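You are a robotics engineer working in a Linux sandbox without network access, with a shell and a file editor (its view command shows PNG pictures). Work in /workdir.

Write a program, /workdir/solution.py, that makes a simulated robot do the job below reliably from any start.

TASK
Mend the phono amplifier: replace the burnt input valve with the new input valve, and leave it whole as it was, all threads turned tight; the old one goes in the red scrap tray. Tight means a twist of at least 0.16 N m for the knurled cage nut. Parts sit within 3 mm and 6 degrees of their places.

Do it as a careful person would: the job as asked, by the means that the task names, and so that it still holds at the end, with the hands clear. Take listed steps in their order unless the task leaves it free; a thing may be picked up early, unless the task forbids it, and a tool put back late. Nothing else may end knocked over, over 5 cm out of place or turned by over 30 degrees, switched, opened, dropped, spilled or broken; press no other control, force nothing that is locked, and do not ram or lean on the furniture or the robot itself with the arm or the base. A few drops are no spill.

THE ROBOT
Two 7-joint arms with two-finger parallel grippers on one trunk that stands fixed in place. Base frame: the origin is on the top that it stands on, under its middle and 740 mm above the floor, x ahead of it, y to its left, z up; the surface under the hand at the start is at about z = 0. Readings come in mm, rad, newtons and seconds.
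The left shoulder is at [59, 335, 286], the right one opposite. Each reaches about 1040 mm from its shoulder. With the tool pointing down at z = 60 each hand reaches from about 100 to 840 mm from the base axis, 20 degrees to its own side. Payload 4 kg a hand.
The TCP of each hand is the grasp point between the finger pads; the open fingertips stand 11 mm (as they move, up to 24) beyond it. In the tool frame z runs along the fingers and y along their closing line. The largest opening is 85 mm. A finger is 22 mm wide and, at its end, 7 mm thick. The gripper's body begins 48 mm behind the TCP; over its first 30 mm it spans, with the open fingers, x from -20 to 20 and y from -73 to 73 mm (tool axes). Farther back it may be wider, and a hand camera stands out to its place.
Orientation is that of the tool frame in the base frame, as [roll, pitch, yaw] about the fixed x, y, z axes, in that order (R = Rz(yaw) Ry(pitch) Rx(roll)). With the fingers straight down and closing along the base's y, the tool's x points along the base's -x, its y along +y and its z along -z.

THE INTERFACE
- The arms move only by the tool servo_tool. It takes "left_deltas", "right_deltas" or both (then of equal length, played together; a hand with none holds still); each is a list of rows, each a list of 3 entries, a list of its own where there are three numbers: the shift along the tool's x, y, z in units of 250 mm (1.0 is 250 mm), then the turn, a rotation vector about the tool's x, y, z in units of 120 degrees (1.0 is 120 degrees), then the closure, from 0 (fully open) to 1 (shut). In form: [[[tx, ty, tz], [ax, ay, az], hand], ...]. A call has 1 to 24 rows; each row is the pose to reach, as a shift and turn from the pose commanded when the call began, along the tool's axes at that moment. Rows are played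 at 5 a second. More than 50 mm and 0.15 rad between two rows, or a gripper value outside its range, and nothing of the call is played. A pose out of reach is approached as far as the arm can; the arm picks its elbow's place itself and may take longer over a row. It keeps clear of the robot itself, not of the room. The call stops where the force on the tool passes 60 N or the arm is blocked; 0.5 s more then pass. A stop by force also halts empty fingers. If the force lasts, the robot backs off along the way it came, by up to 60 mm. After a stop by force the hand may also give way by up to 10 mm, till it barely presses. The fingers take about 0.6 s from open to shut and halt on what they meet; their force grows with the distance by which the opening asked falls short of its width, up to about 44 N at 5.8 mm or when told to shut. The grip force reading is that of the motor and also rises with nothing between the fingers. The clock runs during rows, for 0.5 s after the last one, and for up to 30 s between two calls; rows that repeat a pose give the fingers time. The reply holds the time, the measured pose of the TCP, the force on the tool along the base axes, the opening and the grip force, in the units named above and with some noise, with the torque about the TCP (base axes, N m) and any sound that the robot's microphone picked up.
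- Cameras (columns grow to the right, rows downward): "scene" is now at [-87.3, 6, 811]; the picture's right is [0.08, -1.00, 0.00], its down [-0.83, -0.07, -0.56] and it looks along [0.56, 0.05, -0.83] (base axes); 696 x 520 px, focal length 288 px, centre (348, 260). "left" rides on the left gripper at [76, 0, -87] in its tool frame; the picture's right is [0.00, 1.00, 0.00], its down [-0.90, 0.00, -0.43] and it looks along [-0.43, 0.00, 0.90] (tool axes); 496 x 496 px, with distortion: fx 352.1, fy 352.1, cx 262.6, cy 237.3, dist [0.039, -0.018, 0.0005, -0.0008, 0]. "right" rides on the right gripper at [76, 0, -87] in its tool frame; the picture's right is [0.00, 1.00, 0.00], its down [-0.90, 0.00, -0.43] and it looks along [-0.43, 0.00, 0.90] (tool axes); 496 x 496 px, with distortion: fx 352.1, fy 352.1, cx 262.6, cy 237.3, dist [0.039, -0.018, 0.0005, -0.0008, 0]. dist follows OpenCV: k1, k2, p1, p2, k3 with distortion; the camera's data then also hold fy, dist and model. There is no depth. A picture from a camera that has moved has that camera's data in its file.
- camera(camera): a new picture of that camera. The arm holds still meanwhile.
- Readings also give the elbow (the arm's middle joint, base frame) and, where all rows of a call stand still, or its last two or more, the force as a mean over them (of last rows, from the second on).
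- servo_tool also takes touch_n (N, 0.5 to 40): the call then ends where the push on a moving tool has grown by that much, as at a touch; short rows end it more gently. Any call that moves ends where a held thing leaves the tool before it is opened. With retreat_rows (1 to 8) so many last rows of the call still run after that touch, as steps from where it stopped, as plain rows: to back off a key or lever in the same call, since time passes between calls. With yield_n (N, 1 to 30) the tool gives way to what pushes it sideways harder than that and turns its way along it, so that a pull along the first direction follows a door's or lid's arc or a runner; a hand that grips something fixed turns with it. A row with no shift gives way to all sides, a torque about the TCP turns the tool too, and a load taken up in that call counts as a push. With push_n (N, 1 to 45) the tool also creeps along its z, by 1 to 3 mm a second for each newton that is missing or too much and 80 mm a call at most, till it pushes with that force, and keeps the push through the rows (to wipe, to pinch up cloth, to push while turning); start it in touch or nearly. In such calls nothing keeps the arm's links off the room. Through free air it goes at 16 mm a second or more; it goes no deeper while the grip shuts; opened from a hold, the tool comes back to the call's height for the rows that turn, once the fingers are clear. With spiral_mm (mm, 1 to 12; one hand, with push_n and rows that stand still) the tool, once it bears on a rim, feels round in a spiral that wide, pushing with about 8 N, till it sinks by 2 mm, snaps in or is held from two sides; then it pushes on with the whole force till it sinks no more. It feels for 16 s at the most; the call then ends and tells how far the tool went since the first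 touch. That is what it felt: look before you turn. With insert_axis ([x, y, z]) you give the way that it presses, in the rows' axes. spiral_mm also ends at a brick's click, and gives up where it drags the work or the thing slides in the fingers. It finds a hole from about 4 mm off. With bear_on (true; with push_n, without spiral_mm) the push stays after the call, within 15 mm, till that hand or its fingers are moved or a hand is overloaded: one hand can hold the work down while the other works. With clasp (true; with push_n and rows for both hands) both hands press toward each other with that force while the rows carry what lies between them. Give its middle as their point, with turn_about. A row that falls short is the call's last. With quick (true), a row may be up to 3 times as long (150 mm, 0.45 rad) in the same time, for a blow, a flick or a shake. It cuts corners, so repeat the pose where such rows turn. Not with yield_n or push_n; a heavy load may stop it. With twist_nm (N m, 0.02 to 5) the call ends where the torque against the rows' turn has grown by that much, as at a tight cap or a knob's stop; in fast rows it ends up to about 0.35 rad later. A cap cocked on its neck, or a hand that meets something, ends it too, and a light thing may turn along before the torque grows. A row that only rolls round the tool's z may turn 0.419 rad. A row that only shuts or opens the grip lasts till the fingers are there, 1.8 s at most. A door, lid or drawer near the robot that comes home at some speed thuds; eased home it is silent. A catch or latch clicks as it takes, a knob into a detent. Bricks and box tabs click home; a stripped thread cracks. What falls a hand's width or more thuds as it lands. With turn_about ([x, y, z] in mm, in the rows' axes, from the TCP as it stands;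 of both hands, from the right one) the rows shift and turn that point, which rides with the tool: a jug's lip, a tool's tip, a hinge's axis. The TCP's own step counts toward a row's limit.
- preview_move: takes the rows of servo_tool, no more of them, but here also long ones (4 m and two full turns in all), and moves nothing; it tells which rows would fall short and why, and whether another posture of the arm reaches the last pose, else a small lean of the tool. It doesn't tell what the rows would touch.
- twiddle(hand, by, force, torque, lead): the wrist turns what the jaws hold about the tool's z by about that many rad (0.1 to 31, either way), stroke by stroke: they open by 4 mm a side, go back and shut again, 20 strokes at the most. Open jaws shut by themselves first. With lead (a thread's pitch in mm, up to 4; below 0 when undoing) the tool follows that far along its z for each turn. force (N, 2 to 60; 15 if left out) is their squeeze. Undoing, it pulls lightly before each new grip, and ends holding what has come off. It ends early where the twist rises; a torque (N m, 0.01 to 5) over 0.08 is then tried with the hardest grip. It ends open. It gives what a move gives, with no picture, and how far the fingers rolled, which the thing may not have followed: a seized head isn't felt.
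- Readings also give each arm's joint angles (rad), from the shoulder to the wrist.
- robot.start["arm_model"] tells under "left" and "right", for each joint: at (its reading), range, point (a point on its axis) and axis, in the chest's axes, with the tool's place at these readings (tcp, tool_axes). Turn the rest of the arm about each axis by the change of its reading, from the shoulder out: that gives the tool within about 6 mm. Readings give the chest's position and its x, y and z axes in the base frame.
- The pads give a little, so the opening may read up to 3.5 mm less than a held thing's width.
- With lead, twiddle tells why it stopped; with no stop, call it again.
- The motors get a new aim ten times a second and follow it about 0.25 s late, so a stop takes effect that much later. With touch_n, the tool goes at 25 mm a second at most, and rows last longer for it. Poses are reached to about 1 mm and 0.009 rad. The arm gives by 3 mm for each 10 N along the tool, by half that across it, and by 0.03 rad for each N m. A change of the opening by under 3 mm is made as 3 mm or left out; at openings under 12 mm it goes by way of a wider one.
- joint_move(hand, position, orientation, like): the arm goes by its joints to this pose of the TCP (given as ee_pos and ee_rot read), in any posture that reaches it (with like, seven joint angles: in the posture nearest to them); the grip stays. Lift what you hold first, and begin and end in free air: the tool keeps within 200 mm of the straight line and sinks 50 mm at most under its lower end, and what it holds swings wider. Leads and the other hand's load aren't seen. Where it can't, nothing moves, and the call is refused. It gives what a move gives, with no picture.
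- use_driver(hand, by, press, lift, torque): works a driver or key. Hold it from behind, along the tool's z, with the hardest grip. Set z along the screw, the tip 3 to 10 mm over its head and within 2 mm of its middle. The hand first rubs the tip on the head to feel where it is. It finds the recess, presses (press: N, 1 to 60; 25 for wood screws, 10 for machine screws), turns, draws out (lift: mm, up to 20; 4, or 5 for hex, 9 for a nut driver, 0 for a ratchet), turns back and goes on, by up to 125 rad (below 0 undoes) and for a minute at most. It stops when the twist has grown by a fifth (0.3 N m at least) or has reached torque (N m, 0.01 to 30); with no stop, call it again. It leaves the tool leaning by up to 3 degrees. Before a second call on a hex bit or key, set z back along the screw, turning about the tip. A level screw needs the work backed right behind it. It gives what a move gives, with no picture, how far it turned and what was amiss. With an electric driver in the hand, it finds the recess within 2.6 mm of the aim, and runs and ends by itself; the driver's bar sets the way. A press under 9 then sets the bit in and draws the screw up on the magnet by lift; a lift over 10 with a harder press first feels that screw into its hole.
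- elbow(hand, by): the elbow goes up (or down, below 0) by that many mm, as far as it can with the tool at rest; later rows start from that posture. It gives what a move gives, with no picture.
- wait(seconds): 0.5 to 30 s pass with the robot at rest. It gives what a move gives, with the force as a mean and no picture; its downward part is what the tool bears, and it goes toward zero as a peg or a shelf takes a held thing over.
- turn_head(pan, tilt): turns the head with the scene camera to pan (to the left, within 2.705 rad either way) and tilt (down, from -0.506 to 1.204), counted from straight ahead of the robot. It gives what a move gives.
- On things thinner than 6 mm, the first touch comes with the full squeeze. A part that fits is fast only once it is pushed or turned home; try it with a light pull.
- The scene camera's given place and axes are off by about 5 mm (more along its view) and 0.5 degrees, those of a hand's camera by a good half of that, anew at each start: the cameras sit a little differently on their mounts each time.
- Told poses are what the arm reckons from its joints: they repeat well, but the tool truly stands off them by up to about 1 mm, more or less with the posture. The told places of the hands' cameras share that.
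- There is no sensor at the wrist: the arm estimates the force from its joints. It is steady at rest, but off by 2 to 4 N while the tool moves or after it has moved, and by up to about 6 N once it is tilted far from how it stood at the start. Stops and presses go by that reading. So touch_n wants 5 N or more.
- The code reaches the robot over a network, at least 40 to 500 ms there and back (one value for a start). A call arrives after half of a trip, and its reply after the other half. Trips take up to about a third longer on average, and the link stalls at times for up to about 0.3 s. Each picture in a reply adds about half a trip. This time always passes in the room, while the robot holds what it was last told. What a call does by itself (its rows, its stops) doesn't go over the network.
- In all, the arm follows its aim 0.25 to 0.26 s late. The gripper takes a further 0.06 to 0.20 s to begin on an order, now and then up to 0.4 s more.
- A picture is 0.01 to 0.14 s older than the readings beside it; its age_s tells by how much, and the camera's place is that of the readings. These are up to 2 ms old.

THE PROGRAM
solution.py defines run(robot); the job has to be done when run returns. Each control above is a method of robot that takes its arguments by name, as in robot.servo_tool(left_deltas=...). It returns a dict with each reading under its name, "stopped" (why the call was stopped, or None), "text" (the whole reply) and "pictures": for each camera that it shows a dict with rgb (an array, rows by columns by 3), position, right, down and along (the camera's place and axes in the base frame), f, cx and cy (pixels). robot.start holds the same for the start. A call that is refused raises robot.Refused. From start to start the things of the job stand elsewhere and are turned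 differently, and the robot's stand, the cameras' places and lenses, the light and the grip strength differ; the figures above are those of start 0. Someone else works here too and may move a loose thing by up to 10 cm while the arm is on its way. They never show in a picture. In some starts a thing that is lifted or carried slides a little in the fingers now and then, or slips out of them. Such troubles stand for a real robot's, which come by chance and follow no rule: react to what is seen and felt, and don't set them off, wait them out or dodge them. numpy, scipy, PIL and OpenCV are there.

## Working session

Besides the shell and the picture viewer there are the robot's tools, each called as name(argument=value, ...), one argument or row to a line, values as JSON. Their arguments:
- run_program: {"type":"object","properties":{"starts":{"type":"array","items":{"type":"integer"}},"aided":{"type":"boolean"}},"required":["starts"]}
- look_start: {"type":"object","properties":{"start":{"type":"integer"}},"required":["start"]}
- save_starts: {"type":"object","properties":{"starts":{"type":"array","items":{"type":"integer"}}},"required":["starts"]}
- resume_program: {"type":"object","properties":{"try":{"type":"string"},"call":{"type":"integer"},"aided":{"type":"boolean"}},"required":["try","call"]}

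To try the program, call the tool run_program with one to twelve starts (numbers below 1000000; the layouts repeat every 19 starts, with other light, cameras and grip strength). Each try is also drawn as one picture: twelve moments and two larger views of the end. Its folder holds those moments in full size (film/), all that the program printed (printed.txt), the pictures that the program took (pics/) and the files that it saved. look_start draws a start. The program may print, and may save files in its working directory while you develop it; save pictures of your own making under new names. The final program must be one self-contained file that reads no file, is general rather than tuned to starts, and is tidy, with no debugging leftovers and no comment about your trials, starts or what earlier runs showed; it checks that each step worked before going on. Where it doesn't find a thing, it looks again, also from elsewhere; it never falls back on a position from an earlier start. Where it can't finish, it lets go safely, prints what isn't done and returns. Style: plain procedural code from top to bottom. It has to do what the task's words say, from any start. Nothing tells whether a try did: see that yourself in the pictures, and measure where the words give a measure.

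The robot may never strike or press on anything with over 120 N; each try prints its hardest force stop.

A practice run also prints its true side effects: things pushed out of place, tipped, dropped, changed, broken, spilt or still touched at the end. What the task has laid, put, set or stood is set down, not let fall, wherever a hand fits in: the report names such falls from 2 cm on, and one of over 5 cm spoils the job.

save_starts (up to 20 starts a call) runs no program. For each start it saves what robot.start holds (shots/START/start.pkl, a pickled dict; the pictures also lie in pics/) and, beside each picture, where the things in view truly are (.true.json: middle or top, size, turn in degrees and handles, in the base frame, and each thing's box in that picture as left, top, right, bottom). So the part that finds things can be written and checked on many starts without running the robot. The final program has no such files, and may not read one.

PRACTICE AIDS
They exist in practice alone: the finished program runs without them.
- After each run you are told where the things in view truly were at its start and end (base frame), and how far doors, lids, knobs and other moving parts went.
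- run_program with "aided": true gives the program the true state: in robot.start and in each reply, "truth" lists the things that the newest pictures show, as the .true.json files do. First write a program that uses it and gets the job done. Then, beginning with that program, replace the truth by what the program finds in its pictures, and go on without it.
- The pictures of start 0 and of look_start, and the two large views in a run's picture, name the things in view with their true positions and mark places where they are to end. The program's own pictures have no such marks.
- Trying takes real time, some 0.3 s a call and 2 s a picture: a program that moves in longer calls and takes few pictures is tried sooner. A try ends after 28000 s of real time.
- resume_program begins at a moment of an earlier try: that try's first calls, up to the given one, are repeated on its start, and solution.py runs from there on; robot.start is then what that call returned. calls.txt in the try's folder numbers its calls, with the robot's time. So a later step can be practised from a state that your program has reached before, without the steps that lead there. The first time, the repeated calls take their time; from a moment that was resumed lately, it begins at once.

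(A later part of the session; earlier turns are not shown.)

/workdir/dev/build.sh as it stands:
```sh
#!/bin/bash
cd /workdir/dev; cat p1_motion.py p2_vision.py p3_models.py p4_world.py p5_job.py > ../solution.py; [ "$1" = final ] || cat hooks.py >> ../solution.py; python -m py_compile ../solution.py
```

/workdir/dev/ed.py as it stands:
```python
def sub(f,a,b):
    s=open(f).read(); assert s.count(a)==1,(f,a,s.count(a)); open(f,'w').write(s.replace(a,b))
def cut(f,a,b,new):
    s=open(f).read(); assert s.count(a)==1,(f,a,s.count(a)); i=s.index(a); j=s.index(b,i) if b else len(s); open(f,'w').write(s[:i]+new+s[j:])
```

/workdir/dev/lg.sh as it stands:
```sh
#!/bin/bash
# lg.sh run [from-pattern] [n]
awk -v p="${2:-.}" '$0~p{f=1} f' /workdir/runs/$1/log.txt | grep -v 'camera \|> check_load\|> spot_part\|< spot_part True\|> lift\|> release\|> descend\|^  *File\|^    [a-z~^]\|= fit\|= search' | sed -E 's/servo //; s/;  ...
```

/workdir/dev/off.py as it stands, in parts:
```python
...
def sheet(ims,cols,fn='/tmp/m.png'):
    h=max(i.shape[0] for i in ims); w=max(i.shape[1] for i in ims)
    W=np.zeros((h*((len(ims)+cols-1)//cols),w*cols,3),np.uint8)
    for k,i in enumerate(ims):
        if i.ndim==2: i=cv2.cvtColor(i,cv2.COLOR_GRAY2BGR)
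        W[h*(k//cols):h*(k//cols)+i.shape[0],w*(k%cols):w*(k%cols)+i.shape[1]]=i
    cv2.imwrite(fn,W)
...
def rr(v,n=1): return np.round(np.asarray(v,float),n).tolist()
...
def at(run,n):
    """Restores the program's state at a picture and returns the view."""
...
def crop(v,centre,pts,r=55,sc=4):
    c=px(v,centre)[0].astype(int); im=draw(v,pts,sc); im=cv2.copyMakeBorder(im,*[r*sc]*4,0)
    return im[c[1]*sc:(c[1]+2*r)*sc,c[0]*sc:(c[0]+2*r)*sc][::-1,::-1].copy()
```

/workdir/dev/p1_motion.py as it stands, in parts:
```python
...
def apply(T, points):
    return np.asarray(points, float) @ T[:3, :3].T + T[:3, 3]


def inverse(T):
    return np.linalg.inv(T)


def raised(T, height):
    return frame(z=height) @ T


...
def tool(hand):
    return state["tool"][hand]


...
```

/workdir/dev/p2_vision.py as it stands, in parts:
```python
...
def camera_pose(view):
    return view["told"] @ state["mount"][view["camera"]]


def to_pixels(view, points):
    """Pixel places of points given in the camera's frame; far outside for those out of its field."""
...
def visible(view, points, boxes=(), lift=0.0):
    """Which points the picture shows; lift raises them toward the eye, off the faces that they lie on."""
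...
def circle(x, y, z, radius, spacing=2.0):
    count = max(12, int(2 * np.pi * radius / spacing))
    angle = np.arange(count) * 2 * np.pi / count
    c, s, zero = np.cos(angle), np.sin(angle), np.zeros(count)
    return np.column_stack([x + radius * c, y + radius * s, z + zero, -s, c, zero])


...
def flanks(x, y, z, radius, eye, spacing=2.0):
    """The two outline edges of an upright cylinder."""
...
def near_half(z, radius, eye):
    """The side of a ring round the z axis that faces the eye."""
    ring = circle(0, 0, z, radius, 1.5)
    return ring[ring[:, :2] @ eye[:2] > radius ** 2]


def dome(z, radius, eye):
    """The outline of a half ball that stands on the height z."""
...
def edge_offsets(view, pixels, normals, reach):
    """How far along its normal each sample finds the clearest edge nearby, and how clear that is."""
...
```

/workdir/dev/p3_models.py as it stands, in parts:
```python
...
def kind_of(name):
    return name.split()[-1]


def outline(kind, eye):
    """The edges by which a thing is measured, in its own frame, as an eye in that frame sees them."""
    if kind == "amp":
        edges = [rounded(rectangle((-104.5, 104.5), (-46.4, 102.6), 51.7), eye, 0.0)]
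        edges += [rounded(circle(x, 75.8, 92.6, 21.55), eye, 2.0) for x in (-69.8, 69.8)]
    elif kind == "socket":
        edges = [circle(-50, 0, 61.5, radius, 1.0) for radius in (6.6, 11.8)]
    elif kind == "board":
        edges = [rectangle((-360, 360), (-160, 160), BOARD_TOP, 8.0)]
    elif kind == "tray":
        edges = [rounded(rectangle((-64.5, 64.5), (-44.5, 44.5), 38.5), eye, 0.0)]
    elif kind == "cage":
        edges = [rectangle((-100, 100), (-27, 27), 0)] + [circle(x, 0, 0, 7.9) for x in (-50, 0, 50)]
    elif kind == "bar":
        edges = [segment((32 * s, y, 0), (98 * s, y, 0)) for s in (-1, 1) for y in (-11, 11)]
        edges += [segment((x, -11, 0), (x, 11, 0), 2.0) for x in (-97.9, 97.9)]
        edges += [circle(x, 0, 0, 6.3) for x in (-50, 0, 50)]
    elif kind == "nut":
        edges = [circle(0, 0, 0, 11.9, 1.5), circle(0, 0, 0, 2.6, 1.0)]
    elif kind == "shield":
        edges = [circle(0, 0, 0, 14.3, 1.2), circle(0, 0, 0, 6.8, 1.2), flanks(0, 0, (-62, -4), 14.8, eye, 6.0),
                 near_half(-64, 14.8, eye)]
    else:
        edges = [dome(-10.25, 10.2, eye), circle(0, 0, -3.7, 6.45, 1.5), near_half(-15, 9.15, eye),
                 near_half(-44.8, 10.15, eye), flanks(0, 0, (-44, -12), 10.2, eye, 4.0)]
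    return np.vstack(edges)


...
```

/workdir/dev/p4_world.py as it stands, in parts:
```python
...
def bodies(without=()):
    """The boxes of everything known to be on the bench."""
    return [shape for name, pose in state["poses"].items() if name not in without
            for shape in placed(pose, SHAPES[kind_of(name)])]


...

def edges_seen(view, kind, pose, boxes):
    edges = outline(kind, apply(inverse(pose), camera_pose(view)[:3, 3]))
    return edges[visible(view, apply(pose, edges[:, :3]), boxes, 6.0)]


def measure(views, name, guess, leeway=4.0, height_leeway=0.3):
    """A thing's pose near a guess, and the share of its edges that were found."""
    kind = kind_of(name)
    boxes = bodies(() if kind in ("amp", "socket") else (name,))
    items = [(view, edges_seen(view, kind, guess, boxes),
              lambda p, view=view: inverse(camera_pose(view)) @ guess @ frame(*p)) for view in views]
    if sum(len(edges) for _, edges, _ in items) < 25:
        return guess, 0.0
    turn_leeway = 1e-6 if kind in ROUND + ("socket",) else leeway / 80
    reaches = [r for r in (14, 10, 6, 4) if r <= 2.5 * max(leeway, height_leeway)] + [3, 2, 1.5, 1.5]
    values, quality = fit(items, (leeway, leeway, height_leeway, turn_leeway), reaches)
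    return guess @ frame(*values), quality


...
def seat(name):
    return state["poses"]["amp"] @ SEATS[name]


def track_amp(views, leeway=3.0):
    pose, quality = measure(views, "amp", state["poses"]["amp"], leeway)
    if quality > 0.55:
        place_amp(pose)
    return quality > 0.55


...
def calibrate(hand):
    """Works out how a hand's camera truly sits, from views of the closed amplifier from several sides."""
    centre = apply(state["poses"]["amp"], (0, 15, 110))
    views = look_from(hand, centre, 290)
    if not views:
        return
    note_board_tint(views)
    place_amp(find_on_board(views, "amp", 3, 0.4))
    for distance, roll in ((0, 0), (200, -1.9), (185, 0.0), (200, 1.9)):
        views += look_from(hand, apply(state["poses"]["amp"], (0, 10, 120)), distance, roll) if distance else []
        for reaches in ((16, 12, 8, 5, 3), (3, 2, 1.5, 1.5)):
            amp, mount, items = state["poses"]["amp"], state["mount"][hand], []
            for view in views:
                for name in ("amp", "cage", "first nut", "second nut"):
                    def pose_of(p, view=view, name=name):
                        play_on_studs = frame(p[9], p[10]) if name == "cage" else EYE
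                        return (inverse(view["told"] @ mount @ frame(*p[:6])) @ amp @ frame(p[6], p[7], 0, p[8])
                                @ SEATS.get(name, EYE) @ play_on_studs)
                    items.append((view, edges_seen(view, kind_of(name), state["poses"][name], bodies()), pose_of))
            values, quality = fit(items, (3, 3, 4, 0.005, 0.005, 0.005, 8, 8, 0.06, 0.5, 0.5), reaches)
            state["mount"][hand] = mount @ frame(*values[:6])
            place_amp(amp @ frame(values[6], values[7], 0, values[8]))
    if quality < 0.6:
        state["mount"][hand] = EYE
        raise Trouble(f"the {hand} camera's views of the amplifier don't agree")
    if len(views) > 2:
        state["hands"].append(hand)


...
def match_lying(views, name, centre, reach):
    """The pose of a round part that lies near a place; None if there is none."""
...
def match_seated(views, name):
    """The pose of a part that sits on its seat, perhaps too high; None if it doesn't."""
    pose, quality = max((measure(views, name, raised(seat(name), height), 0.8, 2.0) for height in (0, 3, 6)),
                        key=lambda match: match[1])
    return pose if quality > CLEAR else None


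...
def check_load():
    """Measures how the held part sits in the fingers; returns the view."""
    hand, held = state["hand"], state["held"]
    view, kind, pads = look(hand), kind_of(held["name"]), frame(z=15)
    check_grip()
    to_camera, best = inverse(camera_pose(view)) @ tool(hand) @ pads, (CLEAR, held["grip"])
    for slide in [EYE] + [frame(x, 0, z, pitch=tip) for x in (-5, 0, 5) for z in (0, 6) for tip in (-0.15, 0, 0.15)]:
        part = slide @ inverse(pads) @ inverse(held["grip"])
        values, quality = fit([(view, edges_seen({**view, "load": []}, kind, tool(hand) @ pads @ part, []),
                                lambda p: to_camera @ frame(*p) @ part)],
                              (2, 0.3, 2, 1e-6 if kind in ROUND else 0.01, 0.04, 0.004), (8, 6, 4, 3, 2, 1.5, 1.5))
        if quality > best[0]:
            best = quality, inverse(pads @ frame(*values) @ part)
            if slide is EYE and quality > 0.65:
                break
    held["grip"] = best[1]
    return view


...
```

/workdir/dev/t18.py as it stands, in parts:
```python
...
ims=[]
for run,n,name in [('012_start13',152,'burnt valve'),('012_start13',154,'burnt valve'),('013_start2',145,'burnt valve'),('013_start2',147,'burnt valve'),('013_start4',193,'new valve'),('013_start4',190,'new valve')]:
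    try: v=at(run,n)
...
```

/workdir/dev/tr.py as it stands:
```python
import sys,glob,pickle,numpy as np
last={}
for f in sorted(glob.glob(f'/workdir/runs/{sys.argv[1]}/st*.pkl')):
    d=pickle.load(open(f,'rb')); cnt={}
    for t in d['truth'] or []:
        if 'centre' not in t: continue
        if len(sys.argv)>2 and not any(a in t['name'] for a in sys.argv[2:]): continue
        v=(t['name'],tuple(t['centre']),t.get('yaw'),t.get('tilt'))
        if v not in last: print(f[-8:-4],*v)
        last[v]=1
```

View /tmp/m.png

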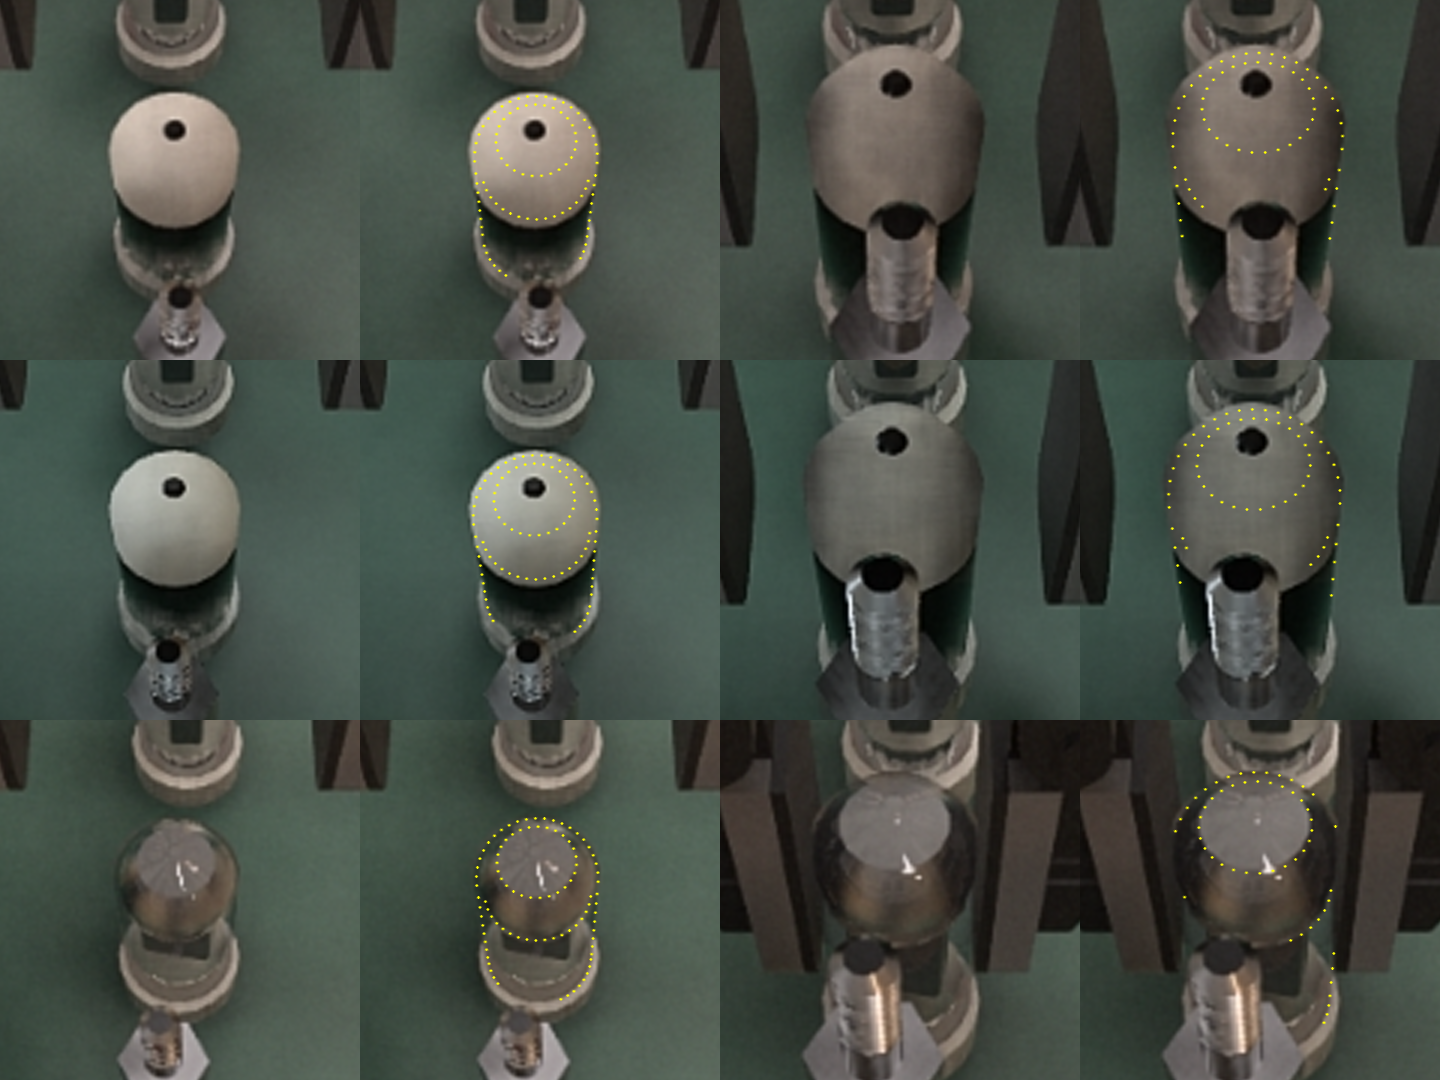

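```bash
cd /workdir/dev; cat > t19.py <<'E'
from off import *
V=[]
for run,n in [('012_start13',152),('012_start13',154),('013_start2',145),('013_start2',147)]:
    v=at(run,n); v['load']=[]; track_amp([v]); P=seat('burnt valve'); V.append((v,P,bodies(('burnt valve',))))
def score(fn):
    tot=[]
    for v,P,B in V:
        eye=apply(inverse(P),camera_pose(v)[:3,3]); e=fn(eye); e=e[visible(v,apply(P,e[:,:3]),B,6.)]
        if len(e)<3: continue
        T=inverse(camera_pose(v))@P
        p=to_pixels(v,apply(T,e[:,:3])); t=to_pixels(v,apply(T,e[:,:3]+.1*e[:,3:]))-p; nn=t[:,::-1]*[1,-1]/np.linalg.norm(t,axis=1,keepdims=True)
        o,w=edge_offsets(v,p,nn,3); tot.append(np.mean(w*np.exp(-(o/0.8)**2)))
    return np.mean(tot)
for nm,f,A,B in [('dome',lambda a,b:lambda eye:dome(a,b,eye),np.arange(-12,-6,.5),np.arange(9.8,11.2,.15)),('tip',lambda a,b:lambda eye:circle(0,0,a,b,.8),np.arange(-2,3,.4),np.arange(1,2.2,.15)),('band',lambda a,b:lambda eye:near_half(a,b,eye),np.arange(-20,-11,.5),np.arange(9.8,11.2,.15)),('foot',lambda a,b:lambda eye:near_half(a,b,eye),np.arange(-48,-40,.5),np.arange(9.8,11.2,.15))]:
    r=sorted([(score(f(a,b)),a,b) for a in A for b in B])[::-1][:4]; print(nm,rr(r,2))
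E
python t19.py
```

```text
dome [[0.41, -10.0, 10.85], [0.41, -10.0, 10.7], [0.41, -10.5, 11.0], [0.41, -10.5, 11.15]]
tip [[0.51, -0.0, 1.75], [0.49, -0.0, 1.6], [0.45, 0.4, 1.75], [0.43, 0.4, 1.6]]
band [[0.45, -15.0, 10.4], [0.45, -14.5, 10.55], [0.45, -15.5, 10.25], [0.43, -14.0, 10.7]]
foot [[0.54, -43.5, 10.1], [0.54, -43.0, 10.1], [0.53, -42.5, 10.4], [0.53, -42.0, 10.4]]
```

```bash
cd /workdir/dev; cat > /tmp/e.py <<'E'
import sys; sys.path.insert(0,'/workdir/dev')
from ed import *
sub('p3_models.py','''def outline(kind, eye):
    """The edges by which a thing is measured, in its own frame, as an eye in that frame sees them."""
''','''def outline(name, eye):
    """The edges by which a thing is measured, in its own frame, as an eye in that frame sees them."""
    kind = kind_of(name)
''')
sub('p3_models.py','''    else:
        edges = [dome(-10.25''','''    elif name == "burnt valve":
        edges = [dome(-10.2, 10.55, eye), circle(0, 0, 0, 1.7, 0.9), near_half(-15, 10.4, eye),
                 near_half(-43.5, 10.1, eye), flanks(0, 0, (-43, -16), 10.2, eye, 4.0)]
    else:
        edges = [dome(-10.25''')
sub('p4_world.py','''def edges_seen(view, kind, pose, boxes):
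    edges = outline(kind, ''','''def edges_seen(view, name, pose, boxes):
    edges = outline(name, ''')
sub('p4_world.py','edges_seen(view, kind, guess, boxes)','edges_seen(view, name, guess, boxes)')
sub('p4_world.py','edges_seen(view, kind_of(name), state','edges_seen(view, name, state')
sub('p4_world.py','edges_seen({**view, "load": []}, kind, tool(hand)','edges_seen({**view, "load": []}, held["name"], tool(hand)')
sub('p4_world.py','''    pose, quality = max((measure(views, name, raised(seat(name), height), 0.8, 2.0) for height in (0, 3, 6)),
                        key=lambda match: match[1])
''','''    pose, quality = max((measure(views, name, raised(seat(name), height), 0.6, 2.0) for height in (0, 3, 6)),
                        key=lambda match: match[1] - 0.02 * abs(match[0] - seat(name))[2, 3])
''')
E
python /tmp/e.py; sed -i 's/,\.8,2\.)/,.6,2.)/; s/\[(.012_start13.,152/[("013_start2",145,"burnt valve"),("013_start2",147,"burnt valve"),("012_start13",152/; s/("012_start13",152/("012_start13",152/' t17.py; python t17.py
```

```text
013_start2 145 burnt valve True ['1.1/0.98', '1.7/0.94', '2.2/0.93']
013_start2 147 burnt valve True ['0.5/0.86', '2.1/0.45', '4.8/0.46']
012_start13 152 burnt valve True ['0.7/0.95', '1.5/0.95', '2.1/0.94']
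012_start13 154 burnt valve True ['0.6/0.85', '1.1/0.82', '5.1/0.41']
012_start13 139 shield True ['-0.0/0.86', '0.2/0.84', '0.4/0.84']
012_start13 141 shield True ['0.0/0.81', '0.1/0.80', '4.9/0.14']
012_start13 126 bar True ['0.0/0.94', '0.1/0.94', '0.1/0.94']
012_start13 128 bar True ['0.2/0.91', '0.2/0.92', '0.4/0.67']
012_start13 113 cage True ['0.6/0.88', '0.6/0.88', '0.7/0.87']
012_start13 115 cage True ['0.8/0.87', '0.8/0.87', '0.8/0.71']
012_start13 68 first nut True ['0.4/0.97', '0.9/0.97', '1.3/0.97']
012_start13 70 first nut True ['0.2/0.89', '0.4/0.89', '6.2/0.11']
013_start4 193 new valve True ['-0.4/0.66', '0.4/0.66', '2.3/0.58']
013_start4 190 new valve True ['0.0/0.81', '2.2/0.54', '5.5/0.31']
013_start2 175 new valve True ['0.3/0.38', '3.8/0.37', '5.6/0.31']
013_start2 172 new valve True ['2.4/0.74', '2.7/0.73', '5.1/0.41']
013_start2 192 shield True ['-0.3/0.74', '-0.2/0.72', '4.7/0.16']
013_start2 210 bar True ['0.1/0.96', '0.1/0.95', '0.2/0.96']
013_start2 248 first nut True ['-0.3/0.90', '0.2/0.90', '0.7/0.90']
013_start2 273 second nut True ['-0.5/0.94', '-0.0/0.94', '0.6/0.94']
013_start2 241 first nut True ['3.8/0.96', '4.0/0.96', '4.2/0.96']
013_start4 177 new valve [-0.1, -1.2, 0.1] 0.80
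013_start4 179 new valve [0.1, -0.3, -0.1] 0.82
013_start2 160 new valve [0.5, 0.9, 0.0] 0.71
013_start2 162 new valve [0.2, 0.3, 0.0] 0.80
013_start4 196 shield [1.0, -1.4, -0.3] 0.71
013_start2 178 shield [-1.0, -0.9, -0.3] 0.76
013_start2 180 shield [0.2, 0.3, -0.4] 0.66
012_start13 167 new valve [-2.6, 2.0, -0.0] 0.07
[[ 4.21495614e-17  7.25374371e-01 -6.88354576e-01  1.61395674e+02]
 [-4.44163701e-17  6.88354576e-01  7.25374371e-01  2.01859734e+02]
 [ 1.00000000e+00  0.00000000e+00  6.12323400e-17  2.52500000e+01]
 [ 0.00000000e+00  0.00000000e+00  0.00000000e+00  1.00000000e+00]]
0.6737811889260541
0.7063375114924243
```

```bash
cd /workdir/dev; ./build.sh; python -m pyflakes ../solution.py 2>/dev/null | head; python -c "import ast;ast.parse(open('../solution.py').read())"
```

```text
(no output)
```

run_program(
  starts=[1,2,4,13,0,3],
  aided=true,
)

```text
start 1: the program ran to its end; ended at 312 s after 171 calls; force stops 0; side effects: none; picture: runs/014_start1/film.png
truly, at the start (base frame, mm): phono amplifier chassis middle [460.0, -13.0, 74.0], turned 52.0 degrees; valve retainer bar middle [478.0, -27.0, 119.0], turned 52.0 degrees; valve cage middle [478.0, -27.0, 93.0], turned 52.0 degrees; output valve middle [477.0, -27.0, 87.0], turned 52.0 degrees; output valve middle [508.0, 12.0, 87.0], turned 52.0 degrees; new input valve middle [305.0, -73.0, 21.0], turned -163.0 degrees; valve shield middle [447.0, -66.0, 85.0], turned 52.0 degrees; knurled cage nut middle [423.0, -96.0, 134.0], turned 52.0 degrees; knurled cage nut middle [532.0, 42.0, 134.0], turned 52.0 degrees; burnt input valve middle [447.0, -66.0, 81.0], turned 52.0 degrees; red scrap tray top [599.0, 173.0, 15.0], turned 44.0 degrees; phono amplifier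 leaflet middle [273.0, 266.0, 133.0], turned 51.0 degrees; beige work board middle [422.0, -18.0, 10.0], turned 44.0 degrees
truly, at the end (base frame, mm): phono amplifier chassis middle [460.0, -13.0, 74.0], turned 52.0 degrees; valve cage middle [478.0, -27.0, 93.0], turned 52.0 degrees; output valve middle [477.0, -27.0, 87.0], turned 52.0 degrees; output valve middle [508.0, 12.0, 87.0], turned 52.0 degrees; new input valve middle [293.0, -181.0, 21.0], turned -131.0 degrees; valve shield middle [447.0, -66.0, 85.0], turned 52.0 degrees; knurled cage nut middle [423.0, -96.0, 134.0], turned 52.0 degrees; knurled cage nut middle [532.0, 42.0, 134.0], turned 52.0 degrees; red scrap tray top [599.0, 173.0, 15.0], turned 44.0 degrees; postal scale middle [113.0, 792.0, 139.0], turned 135.0 degrees; cd mailer middle [14.0, 580.0, 138.0], turned 135.0 degrees
truly, parts that move: postal scale on button slides from 0 (shut) to 3 (open) mm: -0 at the start, -0 to -0 on the way, -0 at the end
Trying again: the new valve has moved
Trying again: the fingers didn't get round the new valve
Trying again: the new valve has left the fingers
Trying again: the new valve has moved
Trying again: the new valve has moved
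Trying again: the new valve has moved
Not done: stand up the new valve, take off the first nut, take off the second nut, take off the cage, take off the bar, take off the shield, scrap the burnt valve, fit the new valve, fit the shield, fit the bar, fit the cage, fit the second nut, fit the first nut

start 2: the program ran to its end; ended at 276 s after 120 calls; force stops 0; side effects: none; picture: runs/014_start2/film.png
truly, at the start (base frame, mm): phono amplifier chassis middle [301.0, -133.0, 74.0], turned 8.0 degrees; valve retainer bar middle [304.0, -155.0, 119.0], turned 8.0 degrees; valve cage middle [304.0, -155.0, 93.0], turned 8.0 degrees; output valve middle [304.0, -155.0, 87.0], turned 8.0 degrees; output valve middle [354.0, -148.0, 87.0], turned 8.0 degrees; new input valve middle [501.0, -75.0, 21.0], turned 173.0 degrees; valve shield middle [255.0, -162.0, 85.0], turned 8.0 degrees; knurled cage nut middle [217.0, -168.0, 134.0], turned 8.0 degrees; knurled cage nut middle [391.0, -142.0, 134.0], turned 8.0 degrees; burnt input valve middle [255.0, -162.0, 81.0], turned 8.0 degrees; red scrap tray top [611.0, 173.0, 15.0], turned 46.0 degrees; beige work board middle [440.0, -23.0, 10.0], turned 46.0 degrees; scrap tray middle [611.0, 173.0, 25.0], turned 46.0 degrees; phono amplifier leaflet middle [200.0, 203.0, 133.0], turned 48.0 degrees
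truly, at the end (base frame, mm): phono amplifier chassis middle [301.0, -133.0, 74.0], turned 8.0 degrees; valve retainer bar middle [304.0, -155.0, 119.0], turned 8.0 degrees; valve cage middle [304.0, -155.0, 93.0], turned 8.0 degrees; output valve middle [304.0, -155.0, 87.0], turned 8.0 degrees; output valve middle [354.0, -148.0, 87.0], turned 8.0 degrees; new input valve middle [508.0, -131.0, 21.0], turned 173.0 degrees; valve shield middle [255.0, -162.0, 85.0], turned 8.0 degrees; knurled cage nut middle [217.0, -168.0, 134.0], turned 8.0 degrees; knurled cage nut middle [391.0, -142.0, 134.0], turned 8.0 degrees; red scrap tray top [611.0, 173.0, 15.0], turned 46.0 degrees; postal scale middle [113.0, 792.0, 139.0], turned 135.0 degrees; cd mailer middle [14.0, 580.0, 138.0], turned 135.0 degrees
Trying again: the new valve isn't where it was
Trying again: the fingers didn't get round the new valve
Trying again: the new valve has moved
Trying again: the new valve has moved
Trying again: the fingers didn't get round the new valve
Trying again: the fingers didn't get round the new valve
Not done: stand up the new valve, take off the first nut, take off the second nut, take off the cage, take off the bar, take off the shield, scrap the burnt valve, fit the new valve, fit the shield, fit the bar, fit the cage, fit the second nut, fit the first nut

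start 4: the program ran to its end; ended at 329 s after 168 calls; force stops 0; side effects: none; picture: runs/014_start4/film.png
truly, at the start (base frame, mm): phono amplifier chassis middle [458.0, -110.0, 74.0], turned 165.0 degrees; valve retainer bar middle [464.0, -89.0, 119.0], turned 165.0 degrees; valve cage middle [464.0, -89.0, 93.0], turned 165.0 degrees; output valve middle [464.0, -89.0, 87.0], turned 165.0 degrees; output valve middle [416.0, -77.0, 87.0], turned 165.0 degrees; new input valve middle [544.0, 15.0, 21.0], turned 42.0 degrees; valve shield middle [512.0, -102.0, 85.0], turned 165.0 degrees; knurled cage nut middle [549.0, -111.0, 134.0], turned 165.0 degrees; knurled cage nut middle [379.0, -67.0, 134.0], turned 165.0 degrees; red scrap tray top [220.0, 158.0, 15.0], turned 134.0 degrees; beige work board middle [413.0, -17.0, 10.0], turned 134.0 degrees; scrap tray middle [220.0, 158.0, 25.0], turned 134.0 degrees; phono amplifier leaflet middle [185.0, -208.0, 133.0], turned 130.0 degrees
truly, at the end (base frame, mm): phono amplifier chassis middle [458.0, -110.0, 74.0], turned 165.0 degrees; valve retainer bar middle [464.0, -89.0, 119.0], turned 165.0 degrees; valve cage middle [464.0, -89.0, 93.0], turned 165.0 degrees; output valve middle [464.0, -89.0, 87.0], turned 165.0 degrees; output valve middle [416.0, -77.0, 87.0], turned 165.0 degrees; new input valve middle [607.0, -170.0, 21.0], turned 15.0 degrees; valve shield middle [512.0, -102.0, 85.0], turned 165.0 degrees; knurled cage nut middle [549.0, -111.0, 134.0], turned 165.0 degrees; knurled cage nut middle [379.0, -67.0, 134.0], turned 165.0 degrees; burnt input valve middle [512.0, -102.0, 81.0], turned 165.0 degrees; red scrap tray top [220.0, 158.0, 15.0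], turned 134.0 degrees; band t-shirt middle [537.0, -534.0, 39.0], its own corners (two of the hem, then the upper outer ends) [[511.0, -597.0, 1.0], [513.0, -528.0, 1.0], [618.0, -475.0, 1.0], [580.0, -549.0, 1.0]], the middle of its top edge [564.0, -535.0, 73.0], 15% lying open
Trying again: the new valve has moved
Trying again: the fingers didn't get round the new valve
Trying again: the fingers didn't get round the new valve
Trying again: the fingers didn't get round the new valve
Trying again: the fingers didn't get round the new valve
Trying again: the fingers didn't get round the new valve
Not done: stand up the new valve, take off the first nut, take off the second nut, take off the cage, take off the bar, take off the shield, scrap the burnt valve, fit the new valve, fit the shield, fit the bar, fit the cage, fit the second nut, fit the first nut

start 13: the program ran to its end; ended at 243 s after 130 calls; force stops 0; side effects: none; picture: runs/014_start13/film.png
truly, at the start (base frame, mm): phono amplifier chassis middle [381.0, -66.0, 74.0], turned 112.0 degrees; valve retainer bar middle [401.0, -58.0, 119.0], turned 112.0 degrees; valve cage middle [401.0, -58.0, 93.0], turned 112.0 degrees; output valve middle [401.0, -58.0, 87.0], turned 112.0 degrees; output valve middle [383.0, -11.0, 87.0], turned 112.0 degrees; new input valve middle [236.0, 103.0, 21.0], turned -4.0 degrees; valve shield middle [420.0, -104.0, 85.0], turned 112.0 degrees; knurled cage nut middle [434.0, -139.0, 134.0], turned 112.0 degrees; knurled cage nut middle [369.0, 24.0, 134.0], turned 112.0 degrees; red scrap tray top [166.0, 180.0, 15.0], turned 135.0 degrees; phono amplifier leaflet middle [183.0, -216.0, 133.0], turned 137.0 degrees; beige work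 board middle [361.0, 7.0, 10.0], turned 135.0 degrees
truly, at the end (base frame, mm): phono amplifier chassis middle [381.0, -66.0, 74.0], turned 112.0 degrees; valve retainer bar middle [401.0, -58.0, 119.0], turned 112.0 degrees; valve cage middle [401.0, -58.0, 93.0], turned 112.0 degrees; output valve middle [401.0, -58.0, 87.0], turned 112.0 degrees; output valve middle [383.0, -11.0, 87.0], turned 112.0 degrees; new input valve middle [262.0, 300.0, 21.0], turned 105.0 degrees; valve shield middle [420.0, -104.0, 85.0], turned 112.0 degrees; knurled cage nut middle [434.0, -139.0, 134.0], turned 112.0 degrees; knurled cage nut middle [369.0, 24.0, 134.0], turned 112.0 degrees; red scrap tray top [166.0, 180.0, 15.0], turned 135.0 degrees; band t-shirt middle [537.0, -534.0, 39.0], its own corners (two of the hem, then the upper outer ends) [[511.0, -597.0, 1.0], [513.0, -528.0, 1.0], [618.0, -475.0, 1.0], [580.0, -549.0, 1.0]], the middle of its top edge [564.0, -535.0, 73.0], 15% lying open
Trying again: the fingers didn't get round the new valve
Trying again: the fingers didn't get round the new valve
Trying again: the fingers didn't get round the new valve
Trying again: the fingers didn't get round the new valve
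Trying again: the fingers didn't get round the new valve
Trying again: the fingers didn't get round the new valve
Not done: stand up the new valve, take off the first nut, take off the second nut, take off the cage, take off the bar, take off the shield, scrap the burnt valve, fit the new valve, fit the shield, fit the bar, fit the cage, fit the second nut, fit the first nut

start 0: the program ran to its end; ended at 511 s after 223 calls; force stops 0; side effects: none; picture: runs/014_start0/film.png
truly, at the start (base frame, mm): phono amplifier chassis middle [448.0, -60.0, 74.0], turned 63.0 degrees; valve retainer bar middle [468.0, -70.0, 119.0], turned 63.0 degrees; valve cage middle [468.0, -70.0, 93.0], turned 63.0 degrees; output valve middle [468.0, -70.0, 87.0], turned 63.0 degrees; output valve middle [491.0, -26.0, 87.0], turned 63.0 degrees; new input valve middle [574.0, 61.0, 21.0], turned 63.0 degrees; valve shield middle [445.0, -115.0, 85.0], turned 63.0 degrees; knurled cage nut middle [427.0, -148.0, 134.0], turned 63.0 degrees; knurled cage nut middle [508.0, 8.0, 134.0], turned 63.0 degrees; red scrap tray top [606.0, 166.0, 15.0], turned 44.0 degrees; phono amplifier leaflet middle [296.0, 240.0, 133.0], turned 44.0 degrees; scrap tray middle [606.0, 166.0, 25.0], turned 44.0 degrees; beige work board middle [429.0, -25.0, 10.0], turned 44.0 degrees; synth lead plug middle [678.0, 349.0, 7.0], turned 45.0 degrees
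truly, at the end (base frame, mm): phono amplifier chassis middle [448.0, -60.0, 74.0], turned 63.0 degrees; valve cage middle [468.0, -70.0, 93.0], turned 63.0 degrees; output valve middle [468.0, -70.0, 87.0], turned 63.0 degrees; new input valve middle [292.0, -316.0, 21.0], turned 105.0 degrees; valve shield middle [445.0, -115.0, 85.0], turned 63.0 degrees; knurled cage nut middle [427.0, -148.0, 134.0], turned 63.0 degrees; knurled cage nut middle [508.0, 8.0, 134.0], turned 63.0 degrees; red scrap tray top [606.0, 167.0, 15.0], turned 44.0 degrees; postal scale middle [113.0, 792.0, 139.0], turned 135.0 degrees; cd mailer middle [14.0, 580.0, 138.0], turned 135.0 degrees
truly, parts that move: postal scale on button slides from 0 (shut) to 3 (open) mm: -0 at the start, -0 to -0 on the way, -0 at the end
Trying again: the new valve isn't where it was
Trying again: the new valve can't be stood up
Trying again: the new valve isn't where it was
Trying again: the new valve isn't where it was
Trying again: the new valve isn't where it was
Trying again: the new valve isn't where it was
Not done: stand up the new valve, take off the first nut, take off the second nut, take off the cage, take off the bar, take off the shield, scrap the burnt valve, fit the new valve, fit the shield, fit the bar, fit the cage, fit the second nut, fit the first nut

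start 3: the program ran to its end; ended at 587 s after 316 calls; force stops 0; side effects: none; picture: runs/014_start3/film.png
truly, at the start (base frame, mm): phono amplifier chassis middle [526.0, 36.0, 74.0], turned 89.0 degrees; valve retainer bar middle [548.0, 35.0, 119.0], turned 89.0 degrees; valve cage middle [548.0, 35.0, 93.0], turned 89.0 degrees; output valve middle [548.0, 35.0, 87.0], turned 89.0 degrees; output valve middle [549.0, 85.0, 87.0], turned 89.0 degrees; new input valve middle [570.0, 198.0, 21.0], turned -60.0 degrees; valve shield middle [547.0, -15.0, 85.0], turned 89.0 degrees; knurled cage nut middle [546.0, -53.0, 134.0], turned 89.0 degrees; knurled cage nut middle [549.0, 123.0, 134.0], turned 89.0 degrees; red scrap tray top [515.0, 346.0, 15.0], turned 90.0 degrees; phono amplifier leaflet middle [219.0, -6.0, 133.0], turned 88.0 degrees; beige work board middle [530.0, 86.0, 10.0], turned 90.0 degrees
truly, at the end (base frame, mm): phono amplifier chassis middle [526.0, 36.0, 74.0], turned 89.0 degrees; valve retainer bar middle [548.0, 35.0, 119.0], turned 89.0 degrees; valve cage middle [548.0, 35.0, 93.0], turned 89.0 degrees; output valve middle [548.0, 35.0, 87.0], turned 89.0 degrees; output valve middle [549.0, 85.0, 87.0], turned 89.0 degrees; new input valve middle [515.0, 208.0, 21.0], turned -180.0 degrees; valve shield middle [547.0, -15.0, 85.0], turned 89.0 degrees; knurled cage nut middle [546.0, -53.0, 134.0], turned 89.0 degrees; knurled cage nut middle [549.0, 123.0, 134.0], turned 89.0 degrees; red scrap tray top [515.0, 346.0, 15.0], turned 90.0 degrees; synth lead middle [279.0, 625.0, 3.0]; synth lead middle [279.0, 543.0, 3.0]; synth lead plug middle [387.0, 564.0, 7.0], turned 90.0 degrees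; synth lead plug middle [387.0, 646.0, 7.0], turned 90.0 degrees; band t-shirt middle [252.0, -407.0, 39.0], its own corners (two of the hem, then the upper outer ends) [[189.0, -433.0, 1.0], [240.0, -386.0, 1.0], [351.0, -423.0, 1.0], [272.0, -448.0, 1.0]], the middle of its top edge [270.0, -427.0, 73.0], 15% lying open; synth lead plug middle [433.0, 608.0, 7.0], turned 90.0 degrees
Trying again: the new valve isn't where it was
Trying again: the new valve can't be stood up
Trying again: the new valve can't be stood up
Trying again: the new valve didn't come down on its place
Trying again: the new valve isn't where it was
Trying again: the new valve can't be stood up
Not done: stand up the new valve, take off the first nut, take off the second nut, take off the cage, take off the bar, take off the shield, scrap the burnt valve, fit the new valve, fit the shield, fit the bar, fit the cage, fit the second nut, fit the first nut
```

```bash
cd /workdir/dev; ./lg.sh 014_start13 "> stand_up" 50; python tr.py 014_start13 new | head -20
```

```text
> stand_up new valve
 = choose_grip new valve (left,[18.1,0,-18.1][0,58.5,0]^) 
 > pick new valve (left,[18.1,0,-18.1][0,58.5,0]^)
  > grasp new valve left [18.1,0,-18.1][0,58.5,0]^
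   #36 t88 r 24  [274,-344.9,400.3][-167.8,-0.2,-0.3] F [0.2,0.1,0.5] Tz -0.25 w 85.2 g 0.0 q [0.5,0.1,0] el73 
   #37 t90 r 9  [291.1,-590.1,401.9][132.2,0.4,0.3] F [-0.7,0.3,-0.1] Tz -0.14 w 85.2 g 0.1 q [1.3,-0.1,0.2] el82 
   #38 t96 l 24  [236.6,64.9,87.3][85.3,-31.6,0.1] F [0.5,2.2,1.5] Tz 0.03 w 36.4 g 0.0 q [-0.1,0.3,0.2] el49 
   #39 t97 l 1  [233.8,66.3,86.5][84.8,-31.5,0.1] F [1.1,-0.5,2] Tz -0.04 w 36.4 g 0.0 q [-0.1,0.3,0.2] el49 
    = match_lying new valve [235.9,86.3,21.2][85,-90,0] 
   #41 t100 l 4 {'touch_n': 9} [237.5,103.6,38.6][84.9,-31.5,0.1] F [-1.1,-0.8,1.7] Tz -0.17 w 36.4 g 0.1 q [-0.1,0.4,0.2] el46 
    = match_lying new valve [239.2,121.7,21.2][-100,-90,0] 
   #43 t102 l 1  [237.5,103.3,38.9][84.9,-31.4,0] F [-1.2,-0.9,1.7] Tz -0.19 w 20.8 g 43.0 q [-0.1,0.4,0.2] el46 
  < grasp [17.7,0,17.4][0,58.5,0]^
  #44 t104 l 6  [236.8,103.5,63.7][84.9,-31.4,0.1] F [-1.2,-0.4,-1.5] Tz -0.34 w 20.8 g 42.9 q [-0.1,0.3,0.2] el49 
 = choose_grip cage (left,[0,0,7][0,0,0]^) 
 = choose_spot cage left [469.3,58.2,80][134.8,0,0] 
 = choose_grip bar (left,[0,0,13][0,0,0]^) 
 = choose_spot bar left [291.2,78.6,23.6][-150.2,0,0] 
 = choose_grip shield (left,[0,0,3][0,0,0]^) 
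 = choose_spot shield left [532.4,-104.7,75][134.8,0,0] 
 = choose_spot new valve left None 
 = choose_spot new valve left [245,296.3,21.2][-165.2,-90,0] cpu2.1
 > set_down [245,296.3,21.2][-165.2,-90,0]
  #46 t114 l 24  [259.8,290.7,103.8][-170.3,-29.7,1.4] F [-0.3,-3.1,-1] Tz -0.07 w 20.8 g 43.3 q [0.3,-0.3,0.1] el60 
  #47 t115 l 4  [261.4,300.9,63][-165.7,-31.4,0.2] F [0.2,-2.1,-0.2] Tz 0.05 w 20.8 g 42.9 q [0.3,-0.3,0.1] el52 
   #49 t119 l 13 {'touch_n': 6} [261.7,299.9,38.8][-165.1,-31.8,0.1] F [0.5,-1.8,2.3] Tz 0.03 w 20.8 g 42.7 q [0.3,-0.3,0.1] el48 ["stop 10 touch"]
  < descend -0.13
  #50 t120 l 1  [261.9,299.8,40][-165.1,-31.8,0.1] F [0.8,-1.8,0.3] Tz -0.06 w 20.8 g 42.8 q [0.3,-0.3,0.1] el49 
   #51 t121 l 1  [261.9,299.8,40][-165.1,-31.8,0.1] F [0.8,-1.9,0.5] Tz -0.07 w 36.4 g 0.0 q [0.3,-0.3,0.1] el49 
   #52 t122 l 4  [290.6,307.9,86.9][-165.1,-31.7,0.1] F [-1.2,-0.1,0.6] Tz 0.03 w 36.4 g 0.0 q [0.3,-0.3,0.1] el54 
  = match_lying new valve [279.5,302.8,21.2][-168.5,-90,0] 
 = choose_grip new valve (left,[17.3,0,-16.2][0,49.9,0]^) 
 > pick new valve (left,[17.3,0,-16.2][0,49.9,0]^)
  > grasp new valve left [17.3,0,-16.2][0,49.9,0]^
   #54 t124 l 2  [297.6,306.3,81.2][-168.1,-39.8,-0.5] F [0.2,-1.9,1.5] Tz -0.06 w 36.4 g 0.0 q [0.3,-0.3,0.1] el47 
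    = match_lying new valve [278.8,302,21.2][-171.5,-90,0] 
   #56 t127 l 4 {'touch_n': 9} [261.9,298.9,38.3][-171.5,-40.4,0] F [0.5,-0.9,2.5] Tz 0.17 w 36.4 g 0.1 q [0.2,-0.3,0.1] el43 
    = match_lying new valve [270,305.5,21.2][-163.5,-90,0] 
   !! Trouble the fingers didn't get round the new valve
> recover
 #58 t128 l 1  [262.2,299,38.6][-171.5,-40.3,0] F [0.5,-0.9,2.5] Tz 0.17 w 36.4 g 0.1 q [0.2,-0.3,0.1] el43 
 #59 t130 l 5  [261.7,299,78.8][-171.5,-40.2,0] F [0.5,-1.6,0.5] Tz -0.12 w 36.4 g 0.1 q [0.3,-0.2,0.1] el48 
 > survey
  #60 t133 l 13  [215.8,192.5,304.3][137.5,0,-0.1] F [-0.6,0.1,-1.1] Tz -0.07 w 85.2 g 0.1 q [-0.1,0,0.1] el76 
  #62 t135 l 6  [338.1,65.4,303.5][136.1,-0.3,0.3] F [0.1,-1.2,-0.4] Tz -0.01 w 85.2 g 0.0 q [-0.2,0,0] el78 
  #64 t138 l 6  [458.2,-54.2,304.4][135.7,-0.1,-0.1] F [-1.7,-0.7,-0.7] Tz -0.03 w 85.2 g 0.1 q [-0.1,0.1,0] el55 
  #66 t139 l 4  [539.4,-137.2,303.7][135.7,11.2,0.1] F [0.1,0.2,-0.6] Tz 0.16 w 85.2 g 0.0 q [-0.1,0.1,0] el45 
  = measure amp ([402.5,-57.3,-0.1][111.7,0,0],0.95) 
  = measure tray ([167.1,180.5,-0.1][135,0,0],0.94) 
  = measure board ([361.7,7.3,-2.2][135,0,0],0.80) 
0006 new input valve (236.0, 103.0, 21.0) -4.0 92
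0045 new input valve (237.0, 103.0, 46.0) -5.0 91
0048 new input valve (262.0, 301.0, 45.0) 105.0 91
0053 new input valve (262.0, 300.0, 21.0) 105.0 92
```

```bash
cd /workdir/dev; ./lg.sh 014_start13 "> find_part" 30 | grep -v "#"; cat > t20.py <<'E'
from off import *
import sys
ims=[]
for run,n in [('014_start13',33),('014_start13',35),('014_start13',40),('014_start13',42),('014_start13',53),('014_start13',57)]:
    v=at(run,n); v['load']=[]; t=[t for t in v['truth'] if 'new' in t['name']]
    c=np.array(t[0]['centre']) if t else c
    P=match_lying([v],'new valve',c,10)
    print(n,c,None if P is None else rr(apply(P,(0,0,-26))), t[0]['size'] if t else '')
    ims.append(crop(v,c,np.vstack([c[None],apply(P,[(0,0,0),(0,0,-52)])]) if P is not None else c[None],110,2))
sheet(ims,3)
E
python t20.py
```

```text
> find_part new valve
 > survey 0.00
  = measure amp ([402.5,-56.9,0.1][111.2,0,0],0.57) 
  = measure tray ([168.2,181.7,0][134.4,0,0],0.68) 
  = measure board ([361.9,7.7,-0.5][134.8,0,0],0.43) 
  = measure board ([361.7,7.7,-0.9][134.8,0,0],0.42) 
 = match_lying new valve [234.9,76.8,21.2][85,-90,0] 
< find_part [234.9,76.8,21.2][85,-90,0]
> stand_up new valve
 = choose_grip new valve (left,[18.1,0,-18.1][0,58.5,0]^) 
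 > pick new valve (left,[18.1,0,-18.1][0,58.5,0]^)
  > grasp new valve left [18.1,0,-18.1][0,58.5,0]^
    = match_lying new valve [235.9,86.3,21.2][85,-90,0] 
    = match_lying new valve [239.2,121.7,21.2][-100,-90,0] 
  < grasp [17.7,0,17.4][0,58.5,0]^
 = choose_grip cage (left,[0,0,7][0,0,0]^) 
 = choose_spot cage left [469.3,58.2,80][134.8,0,0] 
33 [236. 103.  21.] [237.0, 103.0, 21.2] [21.0, 20.0, 52.0]
35 [236. 103.  21.] [237.0, 102.5, 21.2] [21.0, 20.0, 52.0]
40 [236. 103.  21.] [238.0, 112.0, 21.2] [21.0, 20.0, 52.0]
42 [236. 103.  21.] [234.5, 96.1, 21.2] [21.0, 20.0, 52.0]
53 [262. 300.  21.] [254.0, 297.8, 21.2] [21.0, 20.0, 52.0]
57 [262. 300.  21.] [245.0, 298.0, 21.2] [21.0, 20.0, 52.0]
```

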